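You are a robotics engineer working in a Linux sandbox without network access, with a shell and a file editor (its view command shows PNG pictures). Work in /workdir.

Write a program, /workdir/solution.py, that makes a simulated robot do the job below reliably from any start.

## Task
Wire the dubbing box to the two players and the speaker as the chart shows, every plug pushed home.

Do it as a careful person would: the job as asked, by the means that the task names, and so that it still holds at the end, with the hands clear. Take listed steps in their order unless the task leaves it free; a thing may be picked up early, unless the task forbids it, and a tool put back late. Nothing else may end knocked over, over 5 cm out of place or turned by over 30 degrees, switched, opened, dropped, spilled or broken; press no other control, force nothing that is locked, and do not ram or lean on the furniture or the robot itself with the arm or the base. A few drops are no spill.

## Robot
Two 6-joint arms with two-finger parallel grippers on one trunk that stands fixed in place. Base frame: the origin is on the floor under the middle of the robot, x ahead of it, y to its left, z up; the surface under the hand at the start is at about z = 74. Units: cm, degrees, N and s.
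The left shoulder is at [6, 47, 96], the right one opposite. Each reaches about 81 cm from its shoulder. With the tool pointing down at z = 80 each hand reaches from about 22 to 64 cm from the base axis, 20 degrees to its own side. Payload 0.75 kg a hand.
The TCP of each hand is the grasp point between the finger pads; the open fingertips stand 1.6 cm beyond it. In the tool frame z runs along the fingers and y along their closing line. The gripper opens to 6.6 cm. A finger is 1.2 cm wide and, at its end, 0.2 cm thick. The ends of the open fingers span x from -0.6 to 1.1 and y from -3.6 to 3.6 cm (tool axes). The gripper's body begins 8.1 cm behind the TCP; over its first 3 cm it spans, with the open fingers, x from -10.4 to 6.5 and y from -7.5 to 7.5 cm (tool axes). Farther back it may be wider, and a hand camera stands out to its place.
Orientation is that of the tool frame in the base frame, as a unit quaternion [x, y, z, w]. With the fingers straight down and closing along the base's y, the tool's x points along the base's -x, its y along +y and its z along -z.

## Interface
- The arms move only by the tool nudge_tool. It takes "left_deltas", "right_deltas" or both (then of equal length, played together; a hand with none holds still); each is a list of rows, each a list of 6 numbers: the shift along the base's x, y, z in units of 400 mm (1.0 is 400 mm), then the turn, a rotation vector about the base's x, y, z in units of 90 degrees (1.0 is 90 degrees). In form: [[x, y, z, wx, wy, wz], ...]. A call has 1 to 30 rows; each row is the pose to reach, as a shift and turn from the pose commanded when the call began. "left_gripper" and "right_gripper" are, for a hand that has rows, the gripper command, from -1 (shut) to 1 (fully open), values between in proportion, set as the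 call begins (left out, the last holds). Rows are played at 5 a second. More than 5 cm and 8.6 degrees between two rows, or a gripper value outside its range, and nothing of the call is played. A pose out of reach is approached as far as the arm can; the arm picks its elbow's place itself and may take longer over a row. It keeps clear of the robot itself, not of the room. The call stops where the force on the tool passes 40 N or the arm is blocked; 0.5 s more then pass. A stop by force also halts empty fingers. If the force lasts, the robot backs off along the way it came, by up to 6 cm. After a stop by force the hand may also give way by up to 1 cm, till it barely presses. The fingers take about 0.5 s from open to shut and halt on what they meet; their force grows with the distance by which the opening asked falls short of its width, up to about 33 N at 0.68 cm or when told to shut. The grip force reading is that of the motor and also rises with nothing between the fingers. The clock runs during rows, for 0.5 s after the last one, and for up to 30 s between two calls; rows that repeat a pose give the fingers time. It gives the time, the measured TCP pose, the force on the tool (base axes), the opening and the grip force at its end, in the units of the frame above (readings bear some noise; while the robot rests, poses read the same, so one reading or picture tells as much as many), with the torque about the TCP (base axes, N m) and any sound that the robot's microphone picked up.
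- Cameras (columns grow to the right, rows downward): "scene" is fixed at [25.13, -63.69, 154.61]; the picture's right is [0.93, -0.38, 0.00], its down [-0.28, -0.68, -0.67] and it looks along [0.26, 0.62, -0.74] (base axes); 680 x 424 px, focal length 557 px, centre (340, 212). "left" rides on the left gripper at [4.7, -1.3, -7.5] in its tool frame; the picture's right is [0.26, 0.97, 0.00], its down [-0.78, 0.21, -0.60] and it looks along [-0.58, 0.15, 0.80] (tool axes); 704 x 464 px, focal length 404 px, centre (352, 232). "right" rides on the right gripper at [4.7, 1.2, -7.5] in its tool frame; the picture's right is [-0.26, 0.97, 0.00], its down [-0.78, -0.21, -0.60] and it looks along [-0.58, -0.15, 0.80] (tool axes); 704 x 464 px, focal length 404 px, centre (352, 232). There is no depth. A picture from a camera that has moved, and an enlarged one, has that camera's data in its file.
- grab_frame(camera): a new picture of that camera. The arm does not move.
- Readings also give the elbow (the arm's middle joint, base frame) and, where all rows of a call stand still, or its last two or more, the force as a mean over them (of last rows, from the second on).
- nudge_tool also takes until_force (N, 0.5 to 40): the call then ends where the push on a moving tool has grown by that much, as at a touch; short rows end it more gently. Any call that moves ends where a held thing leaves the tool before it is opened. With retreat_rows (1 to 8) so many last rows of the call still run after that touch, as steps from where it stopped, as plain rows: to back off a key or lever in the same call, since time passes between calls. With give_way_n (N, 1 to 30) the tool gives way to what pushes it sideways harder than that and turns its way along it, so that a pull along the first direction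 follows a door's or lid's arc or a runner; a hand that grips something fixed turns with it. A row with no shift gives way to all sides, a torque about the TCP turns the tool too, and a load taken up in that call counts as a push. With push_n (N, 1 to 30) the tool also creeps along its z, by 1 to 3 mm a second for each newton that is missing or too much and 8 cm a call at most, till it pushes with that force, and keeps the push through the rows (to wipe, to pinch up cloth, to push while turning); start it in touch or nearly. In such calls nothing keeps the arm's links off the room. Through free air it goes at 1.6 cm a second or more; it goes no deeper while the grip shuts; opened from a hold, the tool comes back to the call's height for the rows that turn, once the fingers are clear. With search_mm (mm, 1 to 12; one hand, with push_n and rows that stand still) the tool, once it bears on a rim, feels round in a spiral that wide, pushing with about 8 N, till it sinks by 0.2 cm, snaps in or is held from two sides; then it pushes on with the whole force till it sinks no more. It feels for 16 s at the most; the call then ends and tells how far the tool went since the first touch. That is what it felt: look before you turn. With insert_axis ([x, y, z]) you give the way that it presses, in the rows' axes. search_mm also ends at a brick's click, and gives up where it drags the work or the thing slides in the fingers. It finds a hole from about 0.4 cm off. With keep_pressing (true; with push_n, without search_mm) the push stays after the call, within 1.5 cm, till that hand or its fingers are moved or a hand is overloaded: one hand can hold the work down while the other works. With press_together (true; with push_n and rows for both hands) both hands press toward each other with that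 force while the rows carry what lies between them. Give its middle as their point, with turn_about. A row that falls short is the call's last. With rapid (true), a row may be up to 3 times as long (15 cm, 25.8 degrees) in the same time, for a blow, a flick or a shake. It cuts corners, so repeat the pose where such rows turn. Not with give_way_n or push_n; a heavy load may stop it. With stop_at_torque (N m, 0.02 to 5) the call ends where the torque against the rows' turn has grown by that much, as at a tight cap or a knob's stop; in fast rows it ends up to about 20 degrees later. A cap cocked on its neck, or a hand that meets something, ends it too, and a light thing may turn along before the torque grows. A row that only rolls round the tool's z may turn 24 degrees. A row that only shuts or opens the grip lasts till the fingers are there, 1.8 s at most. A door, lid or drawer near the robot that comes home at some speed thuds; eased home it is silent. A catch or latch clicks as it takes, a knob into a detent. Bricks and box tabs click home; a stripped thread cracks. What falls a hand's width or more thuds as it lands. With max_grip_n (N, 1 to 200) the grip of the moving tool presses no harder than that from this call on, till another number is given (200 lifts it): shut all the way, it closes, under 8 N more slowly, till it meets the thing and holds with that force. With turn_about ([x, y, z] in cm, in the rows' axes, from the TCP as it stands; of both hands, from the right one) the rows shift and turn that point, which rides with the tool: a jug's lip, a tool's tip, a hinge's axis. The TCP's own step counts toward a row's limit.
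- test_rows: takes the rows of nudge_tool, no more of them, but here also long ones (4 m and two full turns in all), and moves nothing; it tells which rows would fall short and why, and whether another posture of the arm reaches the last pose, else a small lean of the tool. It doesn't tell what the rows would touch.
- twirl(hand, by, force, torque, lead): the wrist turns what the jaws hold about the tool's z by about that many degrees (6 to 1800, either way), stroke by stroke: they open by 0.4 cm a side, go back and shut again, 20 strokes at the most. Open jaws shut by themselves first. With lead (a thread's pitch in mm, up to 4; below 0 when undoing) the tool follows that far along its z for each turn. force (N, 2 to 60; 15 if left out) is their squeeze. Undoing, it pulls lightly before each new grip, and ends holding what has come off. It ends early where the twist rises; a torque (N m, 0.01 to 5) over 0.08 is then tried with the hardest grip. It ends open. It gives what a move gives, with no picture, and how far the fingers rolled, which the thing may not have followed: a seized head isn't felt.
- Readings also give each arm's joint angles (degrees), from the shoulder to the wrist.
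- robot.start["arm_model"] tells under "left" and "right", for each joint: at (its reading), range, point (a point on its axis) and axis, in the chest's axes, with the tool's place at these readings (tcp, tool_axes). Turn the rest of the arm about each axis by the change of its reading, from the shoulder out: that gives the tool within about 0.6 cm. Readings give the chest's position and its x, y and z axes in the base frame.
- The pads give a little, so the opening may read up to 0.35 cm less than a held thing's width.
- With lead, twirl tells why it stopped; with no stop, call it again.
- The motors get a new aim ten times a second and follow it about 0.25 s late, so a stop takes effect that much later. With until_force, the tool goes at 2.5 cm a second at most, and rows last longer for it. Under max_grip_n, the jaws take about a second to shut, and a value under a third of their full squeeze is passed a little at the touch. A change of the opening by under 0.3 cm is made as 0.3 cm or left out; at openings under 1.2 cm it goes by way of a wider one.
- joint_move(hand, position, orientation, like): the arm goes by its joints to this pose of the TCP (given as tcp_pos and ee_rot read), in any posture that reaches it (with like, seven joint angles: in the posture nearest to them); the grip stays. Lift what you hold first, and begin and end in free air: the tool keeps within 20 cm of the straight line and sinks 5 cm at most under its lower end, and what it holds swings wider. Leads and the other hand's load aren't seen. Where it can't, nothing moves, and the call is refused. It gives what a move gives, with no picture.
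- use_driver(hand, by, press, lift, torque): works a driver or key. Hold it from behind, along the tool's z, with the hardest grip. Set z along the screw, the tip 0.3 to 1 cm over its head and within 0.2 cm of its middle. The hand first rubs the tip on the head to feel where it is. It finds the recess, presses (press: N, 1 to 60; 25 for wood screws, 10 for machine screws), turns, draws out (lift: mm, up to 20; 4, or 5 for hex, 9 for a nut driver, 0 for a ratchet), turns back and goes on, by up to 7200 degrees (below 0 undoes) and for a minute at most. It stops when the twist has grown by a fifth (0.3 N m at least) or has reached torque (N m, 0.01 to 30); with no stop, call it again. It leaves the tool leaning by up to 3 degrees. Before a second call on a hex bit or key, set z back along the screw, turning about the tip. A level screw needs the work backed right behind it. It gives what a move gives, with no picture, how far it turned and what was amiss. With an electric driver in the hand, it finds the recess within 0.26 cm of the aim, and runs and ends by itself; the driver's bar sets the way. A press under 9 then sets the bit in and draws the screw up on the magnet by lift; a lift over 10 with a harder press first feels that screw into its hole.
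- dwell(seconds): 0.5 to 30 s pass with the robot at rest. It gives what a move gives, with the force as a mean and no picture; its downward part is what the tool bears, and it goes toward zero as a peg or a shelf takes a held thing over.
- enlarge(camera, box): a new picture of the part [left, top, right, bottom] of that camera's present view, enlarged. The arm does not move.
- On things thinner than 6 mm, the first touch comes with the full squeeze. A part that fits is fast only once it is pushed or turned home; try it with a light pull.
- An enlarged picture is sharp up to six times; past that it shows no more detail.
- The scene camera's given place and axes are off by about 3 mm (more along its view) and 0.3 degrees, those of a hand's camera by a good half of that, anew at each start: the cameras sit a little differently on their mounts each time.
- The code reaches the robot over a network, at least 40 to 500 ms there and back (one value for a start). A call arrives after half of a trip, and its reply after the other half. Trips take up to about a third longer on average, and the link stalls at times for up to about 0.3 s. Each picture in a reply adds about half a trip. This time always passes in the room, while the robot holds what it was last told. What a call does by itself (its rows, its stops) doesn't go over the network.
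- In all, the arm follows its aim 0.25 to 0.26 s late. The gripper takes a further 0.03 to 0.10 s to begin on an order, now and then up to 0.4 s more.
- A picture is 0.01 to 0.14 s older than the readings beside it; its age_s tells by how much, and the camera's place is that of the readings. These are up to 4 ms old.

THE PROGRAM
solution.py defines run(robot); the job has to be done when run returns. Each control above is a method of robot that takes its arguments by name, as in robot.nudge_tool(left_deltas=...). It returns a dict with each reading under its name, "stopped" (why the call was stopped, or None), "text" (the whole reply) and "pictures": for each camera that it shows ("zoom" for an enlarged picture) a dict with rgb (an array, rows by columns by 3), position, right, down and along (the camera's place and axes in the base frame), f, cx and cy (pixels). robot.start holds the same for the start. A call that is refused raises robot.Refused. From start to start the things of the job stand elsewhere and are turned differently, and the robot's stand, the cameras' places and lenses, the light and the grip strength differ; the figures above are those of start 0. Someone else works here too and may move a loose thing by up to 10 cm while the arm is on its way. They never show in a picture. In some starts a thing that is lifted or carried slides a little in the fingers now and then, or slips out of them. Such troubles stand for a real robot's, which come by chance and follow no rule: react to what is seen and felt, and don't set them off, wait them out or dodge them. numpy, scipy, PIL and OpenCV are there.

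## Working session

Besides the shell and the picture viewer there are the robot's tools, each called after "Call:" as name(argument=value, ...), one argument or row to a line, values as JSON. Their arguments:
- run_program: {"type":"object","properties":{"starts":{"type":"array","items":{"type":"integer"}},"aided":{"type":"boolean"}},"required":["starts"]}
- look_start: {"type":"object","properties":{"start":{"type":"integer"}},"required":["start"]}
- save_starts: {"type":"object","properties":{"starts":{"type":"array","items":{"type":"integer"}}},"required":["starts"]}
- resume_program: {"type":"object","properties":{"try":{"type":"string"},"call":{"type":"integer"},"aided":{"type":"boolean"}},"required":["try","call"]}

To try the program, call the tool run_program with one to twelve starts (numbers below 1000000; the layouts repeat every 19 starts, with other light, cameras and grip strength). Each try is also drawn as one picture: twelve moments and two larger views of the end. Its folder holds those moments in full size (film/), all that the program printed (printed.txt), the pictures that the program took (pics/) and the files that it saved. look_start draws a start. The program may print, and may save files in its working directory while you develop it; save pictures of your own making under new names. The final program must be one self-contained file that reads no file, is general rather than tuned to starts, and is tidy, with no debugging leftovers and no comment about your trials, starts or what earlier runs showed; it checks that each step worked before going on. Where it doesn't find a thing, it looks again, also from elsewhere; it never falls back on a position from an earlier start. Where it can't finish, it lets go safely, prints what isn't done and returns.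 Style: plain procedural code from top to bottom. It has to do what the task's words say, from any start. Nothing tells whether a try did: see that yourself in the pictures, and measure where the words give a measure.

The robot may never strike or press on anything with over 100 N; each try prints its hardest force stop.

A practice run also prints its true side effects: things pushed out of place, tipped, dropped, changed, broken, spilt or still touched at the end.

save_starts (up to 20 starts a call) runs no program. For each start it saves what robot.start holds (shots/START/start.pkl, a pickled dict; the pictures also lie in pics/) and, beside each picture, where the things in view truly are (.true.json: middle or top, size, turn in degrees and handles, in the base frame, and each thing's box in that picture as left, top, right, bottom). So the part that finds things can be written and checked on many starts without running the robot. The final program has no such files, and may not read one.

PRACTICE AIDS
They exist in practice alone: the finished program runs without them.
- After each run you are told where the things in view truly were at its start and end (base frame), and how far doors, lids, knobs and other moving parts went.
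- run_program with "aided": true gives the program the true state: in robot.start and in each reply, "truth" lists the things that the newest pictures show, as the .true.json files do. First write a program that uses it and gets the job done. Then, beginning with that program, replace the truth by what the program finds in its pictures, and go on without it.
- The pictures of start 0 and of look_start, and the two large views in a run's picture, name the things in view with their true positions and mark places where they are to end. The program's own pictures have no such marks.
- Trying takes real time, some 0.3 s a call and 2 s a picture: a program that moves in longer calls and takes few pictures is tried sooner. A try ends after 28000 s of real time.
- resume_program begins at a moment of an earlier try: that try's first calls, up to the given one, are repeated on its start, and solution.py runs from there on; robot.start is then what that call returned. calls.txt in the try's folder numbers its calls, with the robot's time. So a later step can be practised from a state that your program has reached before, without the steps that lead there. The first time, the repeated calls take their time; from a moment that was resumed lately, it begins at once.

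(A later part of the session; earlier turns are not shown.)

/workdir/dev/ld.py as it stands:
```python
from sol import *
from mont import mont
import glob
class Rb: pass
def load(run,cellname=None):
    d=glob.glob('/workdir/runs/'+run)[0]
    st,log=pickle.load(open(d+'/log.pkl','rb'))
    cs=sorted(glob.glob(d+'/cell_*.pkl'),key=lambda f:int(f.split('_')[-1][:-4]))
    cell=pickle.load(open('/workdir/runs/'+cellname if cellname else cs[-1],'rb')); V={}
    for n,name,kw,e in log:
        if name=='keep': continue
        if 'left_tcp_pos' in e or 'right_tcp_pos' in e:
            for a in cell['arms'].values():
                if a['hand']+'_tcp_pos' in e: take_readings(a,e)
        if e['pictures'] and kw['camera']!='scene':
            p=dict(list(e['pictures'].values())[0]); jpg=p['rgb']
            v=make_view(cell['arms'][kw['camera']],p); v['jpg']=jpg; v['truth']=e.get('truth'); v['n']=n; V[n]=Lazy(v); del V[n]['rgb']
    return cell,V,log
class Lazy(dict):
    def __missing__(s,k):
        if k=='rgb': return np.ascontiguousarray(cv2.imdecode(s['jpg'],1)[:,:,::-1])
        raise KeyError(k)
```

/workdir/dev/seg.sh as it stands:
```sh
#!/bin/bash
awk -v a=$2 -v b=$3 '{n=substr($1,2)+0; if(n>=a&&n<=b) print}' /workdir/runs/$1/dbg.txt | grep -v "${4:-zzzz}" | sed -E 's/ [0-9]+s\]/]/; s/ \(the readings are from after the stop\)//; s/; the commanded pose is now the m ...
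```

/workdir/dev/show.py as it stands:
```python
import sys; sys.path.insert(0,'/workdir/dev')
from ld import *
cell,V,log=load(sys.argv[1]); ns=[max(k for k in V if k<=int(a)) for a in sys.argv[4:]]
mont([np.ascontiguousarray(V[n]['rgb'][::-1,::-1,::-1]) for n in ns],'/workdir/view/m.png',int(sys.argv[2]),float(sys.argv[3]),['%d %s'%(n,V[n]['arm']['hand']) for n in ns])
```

View /workdir/view/m.png

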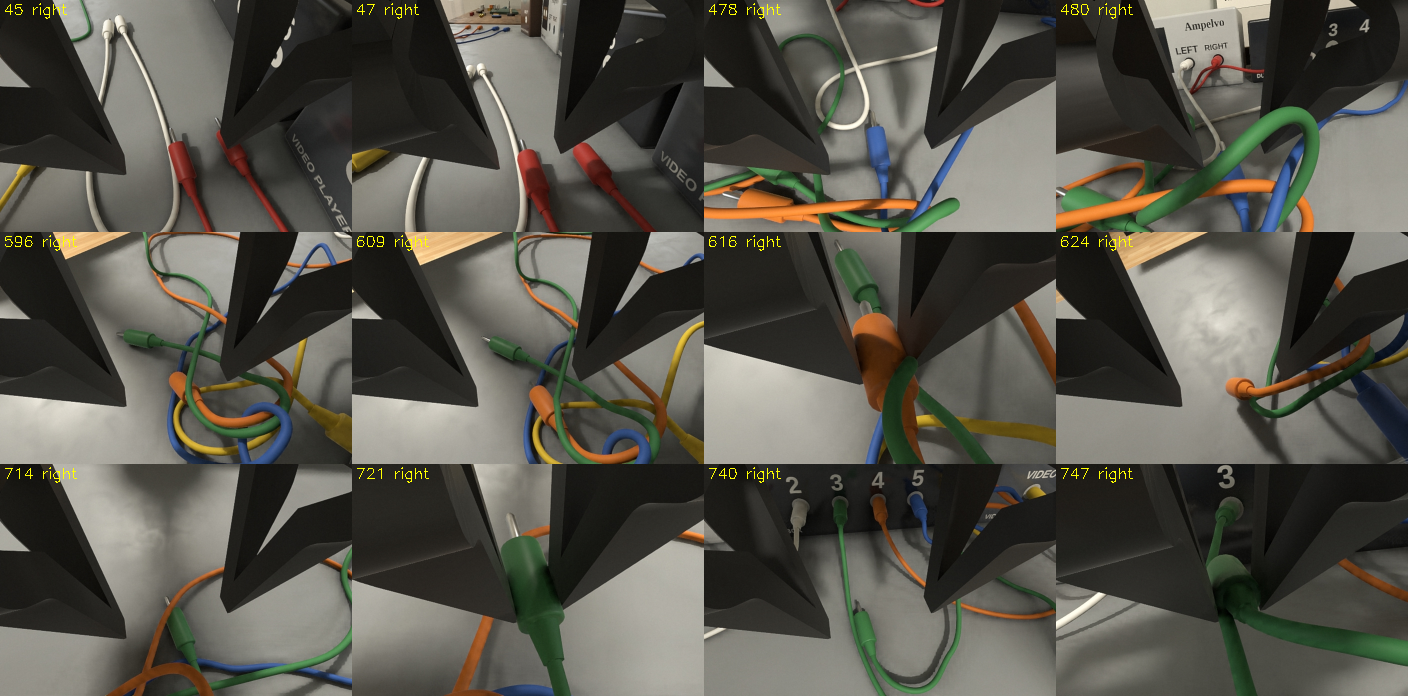

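```bash
cd /workdir && W=140 dev/seg.sh 019_start2 386 456 'hover|refit|down|close' ; python3 dev/show.py 019_start2 4 0.5 387 390 397 408 410 413 416 420 423 430 442 445 452 475 478
```

```text
[388]  found blue 1 [([47.2, 22.8, 74.5] 60, 1.0), ([43.6, 24.7, 74.5] 61, 1.0), ([42.8, 23.7, 74.7] -127, 0.63)] [[43.5, 24.3, 74.6], [47.0
[390]   close 0.6 [([43.59, 24.72, 74.57] 61, 1.0), ([47.21, 22.79, 74.53] 61, 0.77)] [[43.5, 24.3, 74.6], [47.0, 22.3, 74.7]]
[390]  PLAN blue left for right port 5 [25. 0. 0.] -4.96
[390]   clutter [0. 0. 0. 0.]
[392]   pick refit [0.01 -0.01 0.01] h 0.39 pitch 0.0 1.0 1.0
[394]   down [-0.04 0.15 -0.21] 0.21 [-9.1 6. 9.2]
[397]   held [-0.22 -0.02 1.67] lean 22.51 skew -0.01 match 0.92 open 1.15
[397]   lay at [36.92 -10. -60. 0.] cost 2.44
[397]   carry [43. 23. 116.] [33. 3. 116.] [37. -9. 79.]
[411]  found blue 3 [([36.5, -9.8, 74.5] -50, 1.0), ([46.5, 21.2, 74.5] 43, 1.0), ([45.4, 19.8, 74.6] -119, 0.64)] [[36.1, -10.1, 74.7], [46
[413]   close 1.0 [([46.62, 21.16, 74.58] 44, 1.0)] [[36.1, -10.1, 74.7], [46.4, 20.8, 74.7]]
[413]  PLAN blue left for right port 5 [37. 0. 0.] -4.75
[413]   clutter [0. 0. 0. 0.]
[413]    way 2 0 3 0.2
[415]   pick refit [-0. -0. 0.] h 0.4 pitch 0.01 0.53 1.0
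[415]    way 2 0 3 1.16
[420]  found blue 2 [([49.4, 18.9, 74.6] 24, 1.0), ([36.5, -9.8, 74.5] -49, 1.0)] [[36.1, -10.1, 74.7], [49.3, 18.4, 74.7]]
[423]   close 1.2 [([49.61, 18.99, 74.41] 24, 1.0)] [[36.1, -10.1, 74.7], [49.3, 18.4, 74.7]]
[423]  PLAN blue left for right port 5 [37. 0. -7.] -3.91
[423]   clutter [0. 0. 0. 0.]
[423]    way 2 0 3 0.15
[425]   pick refit [-0.16 -0.16 0.24] h 0.47 pitch -0.0 1.0 1.0
[429]   down [-0.27 -0.07 -0.14] 0.29 [-8.4 7.5 10.1]
[432]   held [0.24 -0.04 1.57] lean 35.75 skew 0.0 match 0.88 open 1.15
[432]   lay at [30.92 -18. -60. -12.] cost 3.12
[432]   carry [48. 18. 116.] [31. -5. 116.] [31. -17. 79.]
[432]    way 4 0 7 0.2
[443]  found blue 2 [([30.8, -18., 74.5] -59, 1.0), ([33.5, -7.3, 74.6] 125, 0.83), ([34.6, -8.5, 74.7] -37, 0.62)] [[33.1, -7.6, 74.7], [30
[445]   close 0.0 [([30.79, -17.93, 74.69] -59, 1.0)] [[33.1, -7.6, 74.7], [30.3, -18.2, 74.7]]
[445]  PLAN blue right direct port 5 [25. 0. 0.] 1.25
[445]   clutter [0. 0. 0. 0.]
[447]   pick refit [0.02 0. -0.01] h 0.5 pitch -0.03 1.0 1.0
[449]   down [-0.01 -0.02 -0.15] 0.14 [0.1 4.7 9.5]
[452]   held [-0.05 -0.01 1.37] lean 23.52 skew -0.0 match 0.96 open 1.15
[452]   carry [30. -17. 116.] [36. -29. 116.] [50. -28. 81.]
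```

View /workdir/view/m.png

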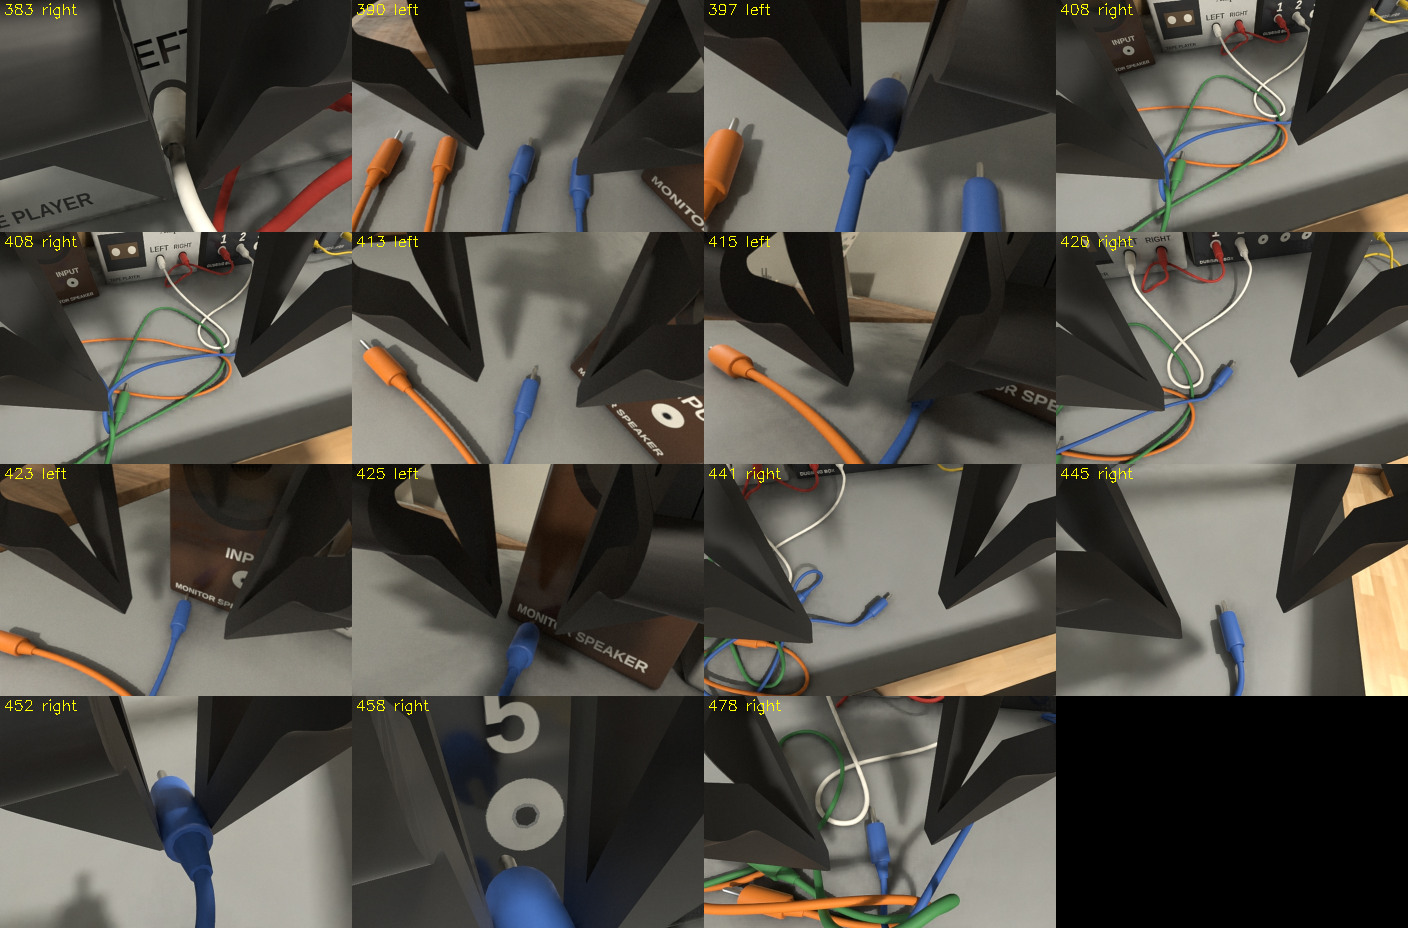

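```bash
cd /workdir && W=140 dev/seg.sh 019_start14 714 790 'hover|found|close|PLAN' | head -36 ; python3 dev/show.py 019_start14 4 0.5 608 611 623 626 684 686 720 722 770 779 781
```

```text
[714]   HOME right green 5 0 True [1.63 0.31 0.11]
[720]  found green 2 [([18.6, -30.2, 74.8] 138, 0.7)] [[18.7, -30.3, 74.7], [50.0, -26.5, 78.2]]
[720]  PLAN green left direct speaker INPUT [25. 0. 0.] inf
[722]   tow 45 (np.float64(0.799065838477937), 3)
[722]   pull 1.04 [22.71 -33.73 74.45] [13. 0. 0.]
[722]    way 2 0 3 0.2
[726]   down [-0.1 -0.09 -0.14] 0.17 [-4.8 -3.7 13.9]
[727]   cord grip [-0.04 -0.01 0.16] 2.13 [-3.89 -4.67 13.55] False
[730]  found green 1 [([18.6, -30.2, 74.8] 137, 0.98)] [[18.7, -30.3, 74.7], [50.0, -26.5, 78.2]]
[730]  PLAN green left direct speaker INPUT [25. 0. 0.] inf
[732]   tow 45 (np.float64(1.4049229127386487), 6)
[732]   pull 1.1 [25.07 -35.58 74.45] [13. 0. 0.]
[735]   down [-0.04 -0.02 -0.13] 0.13 [0.2 0. 12.8]
[736]   cord grip [-0. -0.03 0.13] 2.32 [-0.35 -1.19 13.8] False
[739]  found green 1 [([18.6, -30.1, 74.8] 137, 1.0)] [[18.7, -30.3, 74.7], [50.0, -26.5, 78.2]]
[739]  PLAN green left direct speaker INPUT [25. 0. 0.] inf
[741]   tow 45 (np.float64(1.6990658742407239), 9)
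[741]   pull 1.33 [27.31 -37.51 74.45] [12.22 -4.45 0.]
[744]   down [-0.01 -0.03 -0.14] 0.14 [3.2 0.6 12.]
[745]   cord grip [-0.12 -0.18 0.15] 1.98 [1.4 -1.91 14.06] False
[748]  found green 1 [([18.6, -30.2, 74.8] 137, 1.0)] [[18.7, -30.3, 74.7], [50.0, -26.5, 78.2]]
[748]  PLAN green left direct speaker INPUT [25. 0. 0.] inf
[750]   tow 45 (np.float64(1.999065826557008), 11)
[750]   pull 1.88 [28.74 -39. 74.45] [9.96 -8.36 0.]
[753]   down [-0.09 -0.11 -0.12] 0.14 [0.6 1. 6.1]
[754]   cord grip [-0.18 -0.1 0.13] 1.82 [1.72 -1.57 7.08] False
[758]  found green 1 [([18.6, -30.1, 74.8] 137, 1.0)] [[18.7, -30.3, 74.7], [50.0, -26.5, 78.2]]
[758]  PLAN green left direct speaker INPUT [25. 0. 0.] inf
[760]   tow 45 (np.float64(2.5128718120077527), 14)
[760]   pull 2.06 [30.76 -41.19 74.45] [8.46 -3.08 0.]
[763]   down [-0.02 -0.04 -0.13] 0.13 [-2.1 1. 10.7]
[764]   cord grip [-0.17 -0.21 0.12] 1.67 [-3.77 -2.51 13.39] False
[768]  found green 1 [([18.6, -30.1, 74.8] 137, 1.0)] [[18.7, -30.3, 74.7], [50.0, -26.5, 78.2]]
[768]  PLAN green left direct speaker INPUT [25. 0. 0.] inf
[770]   tow 45 (np.float64(3.1713962748808813), 21)
[770]   pull 2.89 [36.02 -45.7 74.45] [1.56 -8.86 0.]
```

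View /workdir/view/m.png

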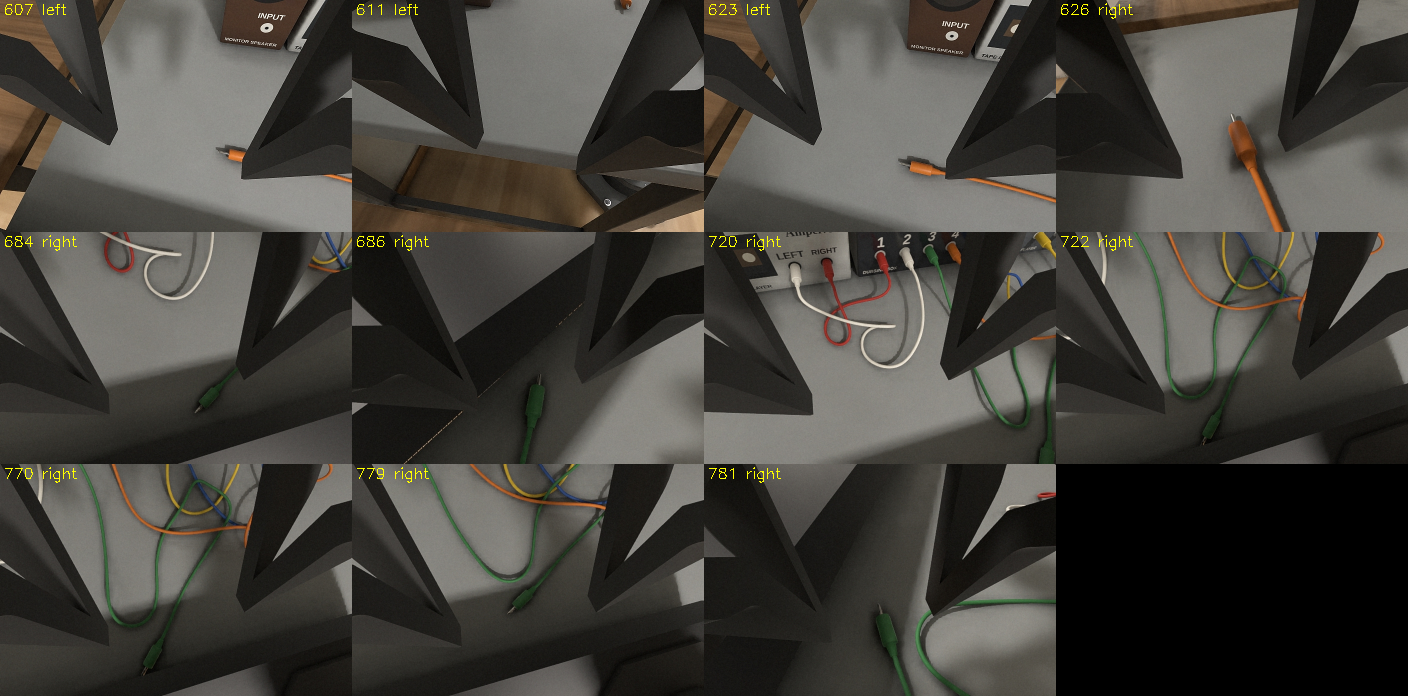

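```bash
cd /workdir && wc -l src/*.py && cat src/p1_arm.py
```

```text
   53 src/dbg.py
  272 src/p1_arm.py
  263 src/p2_sockets.py
  163 src/p3_room.py
  297 src/p4_plugs.py
  127 src/p5_a_planning.py
   90 src/p5_b_searching.py
  143 src/p5_c_handling.py
  187 src/p6_plugging.py
  132 src/p7_job.py
 1727 total
from itertools import product

import cv2
import numpy as np
from scipy import ndimage
from scipy.optimize import least_squares
from scipy.spatial.transform import Rotation

HANDS = ("left", "right")
SIDE = {"left": 1, "right": -1}
UP = np.array([0.0, 0.0, 1.0])

# The arm: lengths in cm, joint limits in the angles that forward() takes.
UPPER_ARM, FOREARM, HAND_LENGTH = 30.58, 30.0, 19.97
JOINT_LOW = np.radians([-120, -80, 29, -125, 14, -168])
JOINT_HIGH = np.radians([120, 79, 155, 125, 117, 168])
FULL_OPENING = 6.6
STIFFNESS = 100 * np.degrees([2.4, 2.6, 4.0, 0.4, 1.2, 0.4])    # N cm for each radian


# ---------------------------------------------------------------- geometry

def unit(v):
    v = np.asarray(v, float)
    return v / np.linalg.norm(v, axis=-1, keepdims=True)


def turn_matrix(vector):
    return Rotation.from_rotvec(vector).as_matrix()


def turn_vector(matrix):
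    return Rotation.from_matrix(matrix).as_rotvec()


def about(axis, angle):
    """Rotation matrices about the x (0), y (1) or z (2) axis."""
    angle = np.asarray(angle, float)
    i, j = (axis + 1) % 3, (axis + 2) % 3
    m = np.zeros(angle.shape + (3, 3))
    m[..., axis, axis] = 1
    m[..., i, i] = m[..., j, j] = np.cos(angle)
    m[..., j, i] = np.sin(angle)
    m[..., i, j] = -np.sin(angle)
    return m


def wrap(angle):
    return (angle + np.pi) % (2 * np.pi) - np.pi


def level(heading):
    return np.stack([np.cos(heading), np.sin(heading), np.zeros_like(heading)], -1)


def bearing(direction):
    return np.arctan2(direction[1], direction[0])


def tool_frame(heading, lean, roll=0.0):
    """Tool axes over a level line: the fingers lean forward along it and are rolled about it."""
    return about(2, heading) @ about(0, roll) @ about(1, np.pi - lean)


def forward(arm, q):
    """TCP and tool axes for joint angles (any number of postures at once)."""
    upper = about(2, q[..., 0]) @ about(1, q[..., 1])
    fore = upper @ about(1, q[..., 2])
    tool = fore @ about(2, q[..., 3]) @ about(1, q[..., 4]) @ about(2, q[..., 5])
    reach = UPPER_ARM * upper[..., 2] + FOREARM * fore[..., 2] + HAND_LENGTH * tool[..., 2]
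    return arm["shoulder"] + reach, tool


def inverse(arm, p, axes, near=None):
    """Joint angles for a tool pose; out of reach, those of the stretched arm."""
    wrist = p - HAND_LENGTH * axes[:, 2] - arm["shoulder"]
    out = np.hypot(wrist[0], wrist[1])
    span = np.clip(np.hypot(out, wrist[2]), 1.0, UPPER_ARM + FOREARM - 1e-6)
    swing = np.arctan2(wrist[1], wrist[0])
    lift = np.arctan2(out, wrist[2]) - np.arccos((UPPER_ARM**2 + span**2 - FOREARM**2) / (2 * UPPER_ARM * span))
    bend = np.arccos((span**2 - UPPER_ARM**2 - FOREARM**2) / (2 * UPPER_ARM * FOREARM))
    m = (about(2, swing) @ about(1, lift + bend)).T @ axes
    q = np.array([swing, lift, bend, np.arctan2(m[1, 2], m[0, 2]),
                  np.arccos(np.clip(m[2, 2], -1, 1)), np.arctan2(m[2, 1], -m[2, 0])])
    if near is not None:
        flipped = np.r_[q[:3], wrap(q[3] + np.pi), -q[4], wrap(q[5] + np.pi)]
        if np.abs(flipped - near).sum() < np.abs(q - near).sum():
            return flipped
    return q


def jacobian(arm, q, point=(0, 0, 0)):
    """Shift (cm) and turn of a point of the tool for each radian of each joint."""
    p, axes = forward(arm, q + 1e-5 * np.vstack([np.zeros(6), np.eye(6)]))
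    p = p + axes @ np.asarray(point, float)
    return np.hstack([p[1:] - p[0], turn_vector(axes[1:] @ axes[0].T)]).T / 1e-5


# ---------------------------------------------------------------- arms and cameras

def camera_axes(picture):
    axes = np.stack([picture["right"], picture["down"], picture["along"]], 1)
    return Rotation.from_matrix(axes).as_matrix()


def new_arm(robot, hand):
    """All that is known about one arm. Its joint and camera errors are measured later."""
    model, picture = robot.start["arm_model"][hand], robot.start["pictures"][hand]
    chest = np.array(robot.start["chest position"])
    tool = Rotation.from_matrix(np.array(model["tool_axes"]).T).as_matrix()
    arm = {"robot": robot, "hand": hand, "side": SIDE[hand], "shoulder": chest + model["point"][1],
           "eye": tool.T @ (picture["position"] - chest - model["tcp"]),
           "eye_axes": tool.T @ camera_axes(picture), "error": np.zeros(12),
           "f": picture["f"], "size": np.array(picture["rgb"].shape[1::-1]),
           "load": np.zeros(6), "held": None, "parked": False}
    take_readings(arm, robot.start)
    arm["aim"] = arm["read"]
    return arm


def take_readings(arm, reply):
    hand = arm["hand"]
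    read = np.array(reply[hand + "_joint angles"])[[0, 1, 3, 4, 5, 6]]
    rough = np.radians(read * [-arm["side"], 1, 1, -arm["side"], 1, -arm["side"]])
    axes = Rotation.from_quat(reply[hand + "_ee_rot"]).as_matrix()
    arm["read"] = inverse(arm, np.array(reply[hand + "_tcp_pos"]), axes, rough)
    arm["force"] = np.array(reply.get(hand + "_mean force", reply[hand + "_force"]))
    arm["torque"] = np.array(reply[hand + "_torque"])
    arm["opening"] = reply[hand + "_opening"]
    arm["stopped"] = reply["stopped"]
    arm["told"] = reply["text"]


def joints(arm):
    return arm["read"] + arm["error"][:6]


def tool_pose(arm):
    return forward(arm, joints(arm))


def eye_pose(arm, read, error):
    """Where the hand's camera truly is at these joint readings."""
    p, axes = forward(arm, read + error[:6])
    return p + axes @ (arm["eye"] + error[6:9]), axes @ turn_matrix(error[9:]) @ arm["eye_axes"]


def place_view(view):
    arm = view["arm"]
    view["at"], view["axes"] = eye_pose(arm, view["read"], arm["error"])
    view["tool"] = forward(arm, view["read"] + arm["error"][:6])
    return view


def make_view(arm, picture):
    axes = camera_axes(picture) @ arm["eye_axes"].T
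    read = inverse(arm, picture["position"] - axes @ arm["eye"], axes, arm["read"])
    return place_view({"arm": arm, "read": read, "rgb": picture["rgb"], "f": picture["f"], "opening": arm["opening"],
                       "centre": np.array([picture["cx"], picture["cy"]]) - 0.5})


def look(arm):
    return make_view(arm, arm["robot"].grab_frame(camera=arm["hand"])["pictures"][arm["hand"]])


def look_enlarged(arm, spot, times):
    """An enlarged picture of what lies round a spot."""
    at, axes = eye_pose(arm, arm["read"], arm["error"])
    half = arm["size"] / (2 * times)
    pixel = project({"at": at, "axes": axes, "f": arm["f"], "centre": arm["size"] / 2}, spot)
    pixel = np.clip(pixel, half, arm["size"] - half)
    box = [int(round(edge)) for edge in np.r_[pixel - half, pixel + half]]
    return make_view(arm, arm["robot"].enlarge(camera=arm["hand"], box=box)["pictures"]["zoom"])


def project(view, points):
    local = (np.asarray(points) - view["at"]) @ view["axes"]
    return view["centre"] + view["f"] * local[..., :2] / np.maximum(local[..., 2:], 0.05)


def sample(image, pixels):
    """The image's values at fractional pixels; zero outside it."""
    flat = np.clip(pixels, -9, 9999).reshape(pixels.shape[0], -1, 2).astype(np.float32)
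    return cv2.remap(image, flat, None, cv2.INTER_LINEAR).reshape(pixels.shape[:-1] + image.shape[2:])


# ---------------------------------------------------------------- moving

def play(arm, q):
    """By how much friction holds each joint back; it grows with the arm's reach."""
    out = np.linalg.norm((forward(arm, q)[0] - arm["shoulder"])[:2])
    return np.radians([0.26, 0.35 + 0.0092 * out, 0.15 + 0.004 * out, 0.08, 0.06, 0.2])


def drive(arm, aims, opening=None, touching=False, **options):
    """Send the motors' aim through these joint angles, and keep track of how far the joints trail it."""
    hand, before = arm["hand"], arm["read"]
    p, axes = forward(arm, np.vstack([arm["aim"], aims]))
    rows = np.hstack([(p[1:] - p[0]) / 40, turn_vector(axes[1:] @ axes[0].T) / (np.pi / 2)])
    options[hand + "_deltas"] = rows.round(7).tolist()
    if opening is not None:
        options[hand + "_gripper"] = float(np.clip(2 * opening / FULL_OPENING - 1, -1, 1))
    try:
        take_readings(arm, arm["robot"].nudge_tool(**options))
    except arm["robot"].Refused:
        D("   !! REFUSED", traceback.format_exc()[-300:])  #DBG
        return False
    moved, lag = arm["read"] - before, aims[-1] - arm["read"]
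    notes = [l for l in arm["told"].split("\n") if not l.startswith(("left", "right", "chest", "clock", "stops so"))]  #DBG
    if notes: D("   !!", hand, notes, tool_pose(arm)[0])  #DBG
    if arm["stopped"]:
        lag = arm["load"] = np.zeros(6)
    elif not touching:
        sliding, slack = np.clip(moved / np.radians(0.15), -1, 1) ** 3, play(arm, arm["read"])
        expected = sliding * slack + (1 - np.abs(sliding)) * np.clip(lag, -slack, slack)
        trust = 0.6 - 0.25 * np.abs(sliding) + np.abs(moved).max() / np.radians(40)
        lag += np.minimum(trust, 1) * (expected - lag)
    arm["aim"] = arm["read"] + lag
    return not arm["stopped"]


def grip(arm, opening, **options):
    return drive(arm, [arm["aim"]] * 2, opening, touching=True, **options)


def follow(arm, postures, load=None, **options):
    """Move through true postures, the first being the present one, leading each joint by its friction.

    load is the further lead that makes the tool press on something; it changes evenly along the way."""
    lead = np.clip((arm["aim"] - arm["load"] - arm["read"]) / play(arm, postures[0]), -1, 1)
    loads = np.linspace(arm["load"], np.zeros(6) if load is None else load, len(postures))
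    aims = [arm["aim"]]
    for before, q, pressing in zip(postures, postures[1:], loads[1:]):
        lead = np.clip(lead + (q - before) / np.radians(0.025), -1, 1)
        if len(aims) == 1:
            aims.append(arm["read"] + lead * play(arm, before) + loads[0])
        aim = q - arm["error"][:6] + lead * play(arm, q) + pressing
        p, axes = forward(arm, np.array([aims[-1], aim]))
        length = max(np.linalg.norm(p[1] - p[0]) / 4.7, np.linalg.norm(turn_vector(axes[1] @ axes[0].T)) / 0.14)
        aims += list(np.linspace(aims[-1], aim, int(length) + 2)[1:])
    aims, arm["load"] = aims[1:] + aims[-1:], loads[-1]
    return all(drive(arm, aims[first:first + 30], touching=load is not None or first + 30 < len(aims), **options)
               for first in range(0, len(aims), 30))


def move(arm, *poses, step=2.0, **options):
    """Move the tool along straight lines through the poses."""
    postures = [joints(arm)]
    p, axes = tool_pose(arm)
    for goal, goal_axes in poses:
        shift, turn = goal - p, turn_vector(goal_axes @ axes.T)
        count = int(max(np.linalg.norm(shift) / step, np.linalg.norm(turn) / np.radians(6))) + 1
        for part in np.arange(1, count + 1) / count:
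            postures.append(inverse(arm, p + part * shift, turn_matrix(part * turn) @ axes, postures[-1]))
        p, axes = goal, goal_axes
    return follow(arm, postures, **options)


def shift_tool(arm, shift, **options):
    p, axes = tool_pose(arm)
    return move(arm, (p + shift, axes), **options)


def lead_for(arm, point, force):
    """How far the motors' aim must lead the joints for a point of the tool to press with this force."""
    return force @ jacobian(arm, joints(arm), point)[:3] / STIFFNESS


def press(arm, load):
    """Press where the tool stands. No joint is led by its friction, so the big ones only hold and the wrist moves."""
    arm["load"] = load
    return drive(arm, np.linspace(arm["aim"], arm["read"] + load, 4)[1:], touching=True)
```

```bash
cd /workdir && cat src/p5_a_planning.py src/p5_c_handling.py
```

```text
# ---------------------------------------------------------------- planning grasps

PLUGGING_LEANS = np.radians([25, 31, 37, 20])       # between the fingers and the normal to a plug that can be pushed in
OTHER_LEANS = np.radians([12, 0, -12, -25])
PICK_OPENING = 2.3
CORD_LENGTH = {"red": 27, "yellow": 28, "white": 44, "blue": 46, "orange": 65, "green": 74}


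def lean_of(held):
    return np.arctan2(held["axis"][2], -held["axis"][0])


def ideal_hold(lean, backwards=False, along=-0.3):
    """A plug's pose in the tool frame when it is taken with this lean, so far along its body."""
    axis = np.array([-np.cos(lean), 0, np.sin(lean)]) * (-1 if backwards else 1)
    return {"middle": GRIP_POINT - along * axis, "axis": axis}


def holding_pose(held, middle, axis, roll):
    """The tool pose that gives a held plug this middle and axis, with the hand rolled about the plug."""
    in_tool = unit([0, 1, 0] - held["axis"][1] * held["axis"]) * -np.sign(held["axis"][0])
    in_room = turn_matrix(roll * axis) @ unit(np.cross(UP, axis))
    axes = np.stack([axis, in_room, np.cross(axis, in_room)], 1) @ [held["axis"], in_tool, np.cross(held["axis"], in_tool)]
    return middle - axes @ held["middle"], axes


def above_table(cell, p, axes, gap):
    """The tool pose, raised if need be till the open fingertips are that far above the table."""
    lowest = (p + hand_points(PICK_OPENING)[:8] @ axes.T)[:, 2].min()
    return p + max(cell["table"] + gap - lowest, 0) * UP, axes


def best_roll(cell, arm, held, middle, axis, rolls, price):
    """The cost and the roll of the best way to hold a plug at a pose; price is the cost of a radian's roll, squared."""
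    points, best = hand_points(PICK_OPENING), (np.inf, 0.0)
    for roll in sorted(np.radians(rolls), key=abs):
        if price * roll**2 < best[0]:
            p, axes = holding_pose(held, middle, axis, roll)
            cost = price * roll**2 + 0.5 * awkwardness(cell, arm, p - 2 * axis + 2 * UP, axes)
            if cost < best[0]:
                best = min(best, (cost + awkwardness(cell, arm, p, axes, points), roll))
    return best


def picking(cell, arm, held, plug, steepest=14):
    return best_roll(cell, arm, held, plug["middle"], plug["axis"], range(-steepest, steepest + 1, 7), 40)


def plugging(cell, arm, held, k):
    """A plug that is held near its front only has to go part of the way in."""
    into, short = socket_axes(cell, k)[:, 0], max((GRIP_POINT - held["middle"]) @ held["axis"] + 0.35, 0)
    return best_roll(cell, arm, held, seated_middle(cell, k) - short * into, into, range(-45, 46, 5), 3)


def tries(cell, spot):
    """How often something has been tried at a spot."""
    return sum(np.linalg.norm((spot - other)[:2]) < 2 for other in cell["tried"])


def plan_move(cell, plugs, sockets, takers=HANDS):
    """Choose the plug to take next, the arm and grasp for it, and its socket.

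    Where the arm that can reach a socket can't take the plug as it lies, the plug is first laid down elsewhere."""
    arms = cell["arms"].values()
    goals = [{"cost": plugging(cell, arm, ideal_hold(lean), k)[0] + 3 * abs(lean - PLUGGING_LEANS[0]),
              "plugger": arm, "lean": lean, "socket": k} for arm, lean, k in product(arms, PLUGGING_LEANS, sockets)]
    goals = [goal for goal in goals if goal["cost"] < min(g["cost"] for g in goals if g["socket"] == goal["socket"]) + 3]
    plans = []
    for plug in plugs if goals else []:
        def far(goal):
            return 0.02 * np.linalg.norm(plug["middle"] - cell["sockets"][goal["socket"]])

        options = []
        for goal in goals:
            cost, roll = picking(cell, goal["plugger"], ideal_hold(goal["lean"]), plug)
            cost += 0.5 * goal["plugger"]["parked"] if goal["plugger"]["hand"] in takers else np.inf
            options.append(dict(goal, cost=goal["cost"] + far(goal) + cost, arm=goal["plugger"], direct=True,
                                grasp=(goal["lean"], False, roll)))
        if min(option["cost"] for option in options) == np.inf:
            goal = min(goals, key=lambda goal: goal["cost"] + 4 * far(goal))
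            for hand, lean, backwards in product(takers, np.r_[PLUGGING_LEANS, OTHER_LEANS], (False, True)):
                arm = cell["arms"][hand]
                cost, roll = picking(cell, arm, ideal_hold(lean, backwards), plug, 28)
                options.append(dict(goal, cost=cost + abs(lean - 0.4) + 2 * backwards - 5 + 9 * (arm is goal["plugger"]),
                                    arm=arm, direct=False, grasp=(lean, backwards, roll)))
        plan = dict(min(options, key=lambda option: option["cost"]), plug=plug)
        plan["cost"] += 10 * (1 - plug["sureness"]) + 8 * tries(cell, plug["middle"])
        plans.append(plan)
    return min(plans, key=lambda plan: plan["cost"], default=None)


def slack(cell, colour, spot):
    """How much of a lead's cord is left over when it runs straight from its plugged end to a spot."""
    ends = [seated_middle(cell, k) + SLEEVE_END * socket_axes(cell, k)[:, 0]
            for k in cell["wiring"][colour] if k in cell["plugged"]]
    return min([CORD_LENGTH[colour] - np.linalg.norm(spot - end) for end in ends], default=np.inf)


def plan_laying(cell, arm, plan):
    """The tool pose that lays the held plug down at a free place, for the plugging arm to take it from there."""
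    colour, origin = plan["plug"]["colour"], plan["plug"]["middle"]
    others = [spot for spots in cell["last seen"].values() for spot in spots]
    options = []
    for x, y, heading in product(middle_line(cell) + np.arange(-9, 10, 3), range(-30, 31, 4), np.radians(range(-90, 91, 30))):
        spot = np.array([x, y, cell["table"] + BODY_RADIUS])
        trailing = unit(spot - origin + 6 * plan["plug"]["axis"])
        cost = 0.02 * np.linalg.norm(spot - origin) + 0.05 * np.linalg.norm(spot - cell["sockets"][plan["socket"]])
        cost += 0.25 * max(18 - clearance(cell, spot), 0) + 0.8 * (1 - trailing @ level(heading))
        cost += 0.7 * max(8 - slack(cell, colour, spot + SLEEVE_END * level(heading)), 0)
        options.append((cost + sum(0.6 * max(8 - np.linalg.norm(spot - other), 0) for other in others), spot, heading))
    best = (np.inf, None)
    for cost, spot, heading in sorted(options, key=lambda option: option[0]):
        if cost > best[0] - 0.3:
            break
        laying, roll = best_roll(cell, arm, arm["held"], spot, level(heading), range(-36, 37, 12), 3)
        cost += laying
        for swing, weight in ((0, 0.6), (0.6, 0.25), (-0.6, 0.25)):
            if cost < best[0]:
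                taking = picking(cell, plan["plugger"], ideal_hold(plan["lean"]), {"middle": spot, "axis": level(heading + swing)})
                cost += weight * (min(taking[0], 6) if swing else taking[0])
        if cost < best[0]:
            best = (cost, holding_pose(arm["held"], spot, level(heading), roll))
            chosen = (*spot[:2], np.degrees(heading), np.degrees(roll))  #DBG
    if best[1] is not None: D("  lay at", np.array(chosen), "cost", best[0])  #DBG
    return best[1]


# ---------------------------------------------------------------- taking and laying down

HIGHEST_LIFT = 42.0
LIGHT_GRIP = 6      # N; a lead that catches on something slips out of this grip before it can drag a unit along


def grip_place(cell, plug):
    """How far along its body a plug is best taken, with the least of other cords in the fingers' way."""
    view = plug["sights"][0][0]
    mask, places = lead_mask(cell, view), np.array([-0.4, -0.65, -0.1, -0.9])
    taken = np.array([clutter(view, mask, plug["middle"] + s * plug["axis"], plug["axis"], 0.85) for s in places])
    D("  clutter", taken)  #DBG
    return places[np.argmin(taken + 0.2 * np.abs(places - places[0]))]


def close_on(arm, p, axes, **options):
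    """Lower the open fingers to a pose and shut them. False if they don't get there."""
    above = p + 1.4 * unit(UP - axes[2, 1] * axes[:, 1])
    for _ in range(3):
        if not move(arm, (above, axes), opening=PICK_OPENING):
            return False
        aside = abs((tool_pose(arm)[0] - p) @ axes[:, 1])
        if aside < 0.2:
            break
    if aside > 0.6 or not move(arm, (p, axes), step=0.6, load=np.zeros(6)):
        return False
    D("  down", (tool_pose(arm)[0] - p) @ axes, (tool_pose(arm)[0] - p)[2], arm["force"])  #DBG
    return (tool_pose(arm)[0] - p)[2] < 0.65 and grip(arm, 0, **options)


def pick_up(cell, arm, plug, lean, backwards, roll):
    """Take a lying plug by its body and lift it."""
    held = dict(ideal_hold(lean, backwards, grip_place(cell, plug)), colour=plug["colour"])
    p, axes = holding_pose(held, plug["middle"], plug["axis"], roll)
    if not travel(cell, arm, p + 1.3 * (UP - axes[:, 2]), axes, 3.0):
        return False
    view = look(arm)
    sight = (view, colour_signal(view, plug["colour"])[0])
    again = fit_lying(cell, plug["sights"] + [sight], plug["colour"], plug["middle"], plug["axis"])
    D("  pick refit", again["middle"] - plug["middle"], "h", again["middle"][2] - cell["table"], "pitch", again["axis"][2], again["match"], plug["match"])  #DBG
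    if again["match"] < 0.62 * plug["match"]:
        return False
    p, axes = above_table(cell, *holding_pose(held, again["middle"] - 0.1 * UP, again["axis"], roll), -0.3 - 0.5 * abs(roll))
    if not close_on(arm, p, axes) or not 0.95 < arm["opening"] < 1.4:
        D("  bad grip", arm["opening"])  #DBG
        let_go(arm)
        return False
    arm["held"] = dict(held, middle=held["middle"] - max((tool_pose(arm)[0] - p)[2], 0) * UP @ axes)
    return shift_tool(arm, 2 * (UP - axes[:, 2]), step=1.0) and measure_held(arm)


def let_go(arm):
    """Open the fingers a little and draw them back."""
    arm["held"] = None
    for _ in range(3):
        if arm["opening"] < PICK_OPENING - 0.4:
            grip(arm, PICK_OPENING, max_grip_n=200)
    return shift_tool(arm, 1.2 * UP - 2.8 * tool_pose(arm)[1][:, 2], step=1.0)


def carry(cell, arm, p, axes):
    """Lift the held plug till its lead hangs clear of the others. Come down to a pose so that the cord is laid out behind."""
    colour = arm["held"]["colour"]
    over = p - min(0.3 * CORD_LENGTH[colour], 15) * unit(axes @ arm["held"]["axis"] * [1, 1, 0])
    over[0] = max(over[0] - max(12 - clearance(cell, over), 0), min(p[0], PLATFORM_FRONT + 16))
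    out = (over - arm["shoulder"]) * [1, 1, 0]
    over -= unit(out) * max(np.linalg.norm(out) - max(np.linalg.norm((p - arm["shoulder"])[:2]), 48), 0)
    tops = np.array([tool_pose(arm)[0], over])
    cell["last seen"][colour][-1] = over
    for top in tops:
        top[2] = cell["table"] + min(CORD_LENGTH[colour] + 11, HIGHEST_LIFT) / (1 + cell["slips"] % 3)
        while slack(cell, colour, top) < 6 + 0.15 * CORD_LENGTH[colour] and top[2] > cell["table"] + CRUISE_HEIGHT:
            top[2] -= 1
    D("  carry", tops[0].round(), tops[1].round(), p.round())  #DBG
    arrived = go_round(cell, arm, p, axes, 0, tops, max_grip_n=LIGHT_GRIP)
    grip(arm, 0, max_grip_n=200)
    return arrived and arm["opening"] > 0.15


def lay_down(cell, arm, plan):
    """Lay the held plug on the table: at a handy place, or failing that, where it lay."""
    plug = plan["plug"]
    back = holding_pose(arm["held"], plug["middle"], plug["axis"], plan["grasp"][2])
    for pose in (plan_laying(cell, arm, plan), back):
        if pose and arm["opening"] > 0.15 and carry(cell, arm, pose[0] + 3 * UP, pose[1]):
            move(arm, above_table(cell, *pose, 0.3), step=0.8, load=np.zeros(6))
            return True
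    return False


def plan_tow(cell, view, plug):
    """The arm, the tool pose and the pull with which to draw a plug into the open by its cord."""
    colour, mask = plug["colour"], lead_mask(cell, view)
    cord = trace_cord(cell, view, colour, plug["middle"] + SLEEVE_END * plug["axis"], bearing(-plug["axis"]))
    best = (np.inf,)
    for k in range(2, len(cord) - 1):
        axis = unit(cord[k - 1] - cord[k + 1])
        cost = 0.15 * k + 10 * clutter(view, mask, cord[k], axis, 0.6) + 3 * tries(cell, cord[k])
        for arm, lean, backwards in product(cell["arms"].values(), np.radians([0, 20, -20]), (False, True)):
            if cost < best[0]:
                held = ideal_hold(lean, backwards, 0.0)
                taking, roll = best_roll(cell, arm, held, cord[k] + 0.3 * UP, axis, (0, 6, -6), 80)
                taking += cost + abs(lean) + 0.5 * arm["parked"]
                if taking < best[0]:
                    best = (taking, k, arm, *holding_pose(held, cord[k] + 0.3 * UP, axis, roll))
    D("  tow", len(cord), best[:2])  #DBG
    if best[0] == np.inf:
        return None
    _, k, arm, p, axes = best
    points, pulls = hand_points(PICK_OPENING), []
    for length, heading in product((9, 13, 17), np.radians(range(0, 360, 20))):
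        pull = length * level(heading)
        towards = cord[k] + pull - plug["middle"]
        drawn = max(np.linalg.norm(towards) - k + SLEEVE_END, 0)
        after = plug["middle"] + drawn * unit(towards)
        cost = max(awkwardness(cell, arm, p + part * pull + lift * UP, axes, points) for part, lift in ((0.4, 2), (1, 0)))
        cost += 0.3 * max(abs(after[0] - middle_line(cell)) - 4, 0) + 0.1 * max(12 - abs(after[1]), abs(after[1]) - 35, 0)
        cost += 0.5 * max(7 + k - SLEEVE_END - np.linalg.norm(towards), 0) + max(k + 5 - slack(cell, colour, cord[k] + pull), 0)
        pulls.append((cost + 0.08 * length, pull))
    cost, pull = min(pulls, key=lambda option: option[0])
    D("  pull", cost, cord[k], pull)  #DBG
    return (arm, p, axes, pull) if cost < np.inf else None


def tow(cell, plug):
    """Draw a plug that can't be taken as it lies into the open. The grip is light, so that a caught cord slips."""
    view = look_down(cell, plug["middle"] - 7 * plug["axis"])
    plan = view and plan_tow(cell, view, plug)
    if not plan:
        return False
    arm, p, axes, pull = plan
    cell["tried"].append(p + axes @ GRIP_POINT)
    if not travel(cell, arm, p + 2.5 * UP, axes, PICK_OPENING):
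        return False
    p, axes = above_table(cell, p - UP, axes, -0.35)
    taken = close_on(arm, p, axes, max_grip_n=LIGHT_GRIP) and 0.08 < arm["opening"] < 0.55
    D("  cord grip", tool_pose(arm)[0] - p, arm["opening"], arm["force"], taken)  #DBG
    if taken:
        move(arm, (p + 2 * UP, axes), (p + pull + 2 * UP, axes), (p + pull + UP, axes), step=1.2)
        cell["last seen"][plug["colour"]].append(plug["middle"] + 0.7 * pull)
    return let_go(arm) and taken
```

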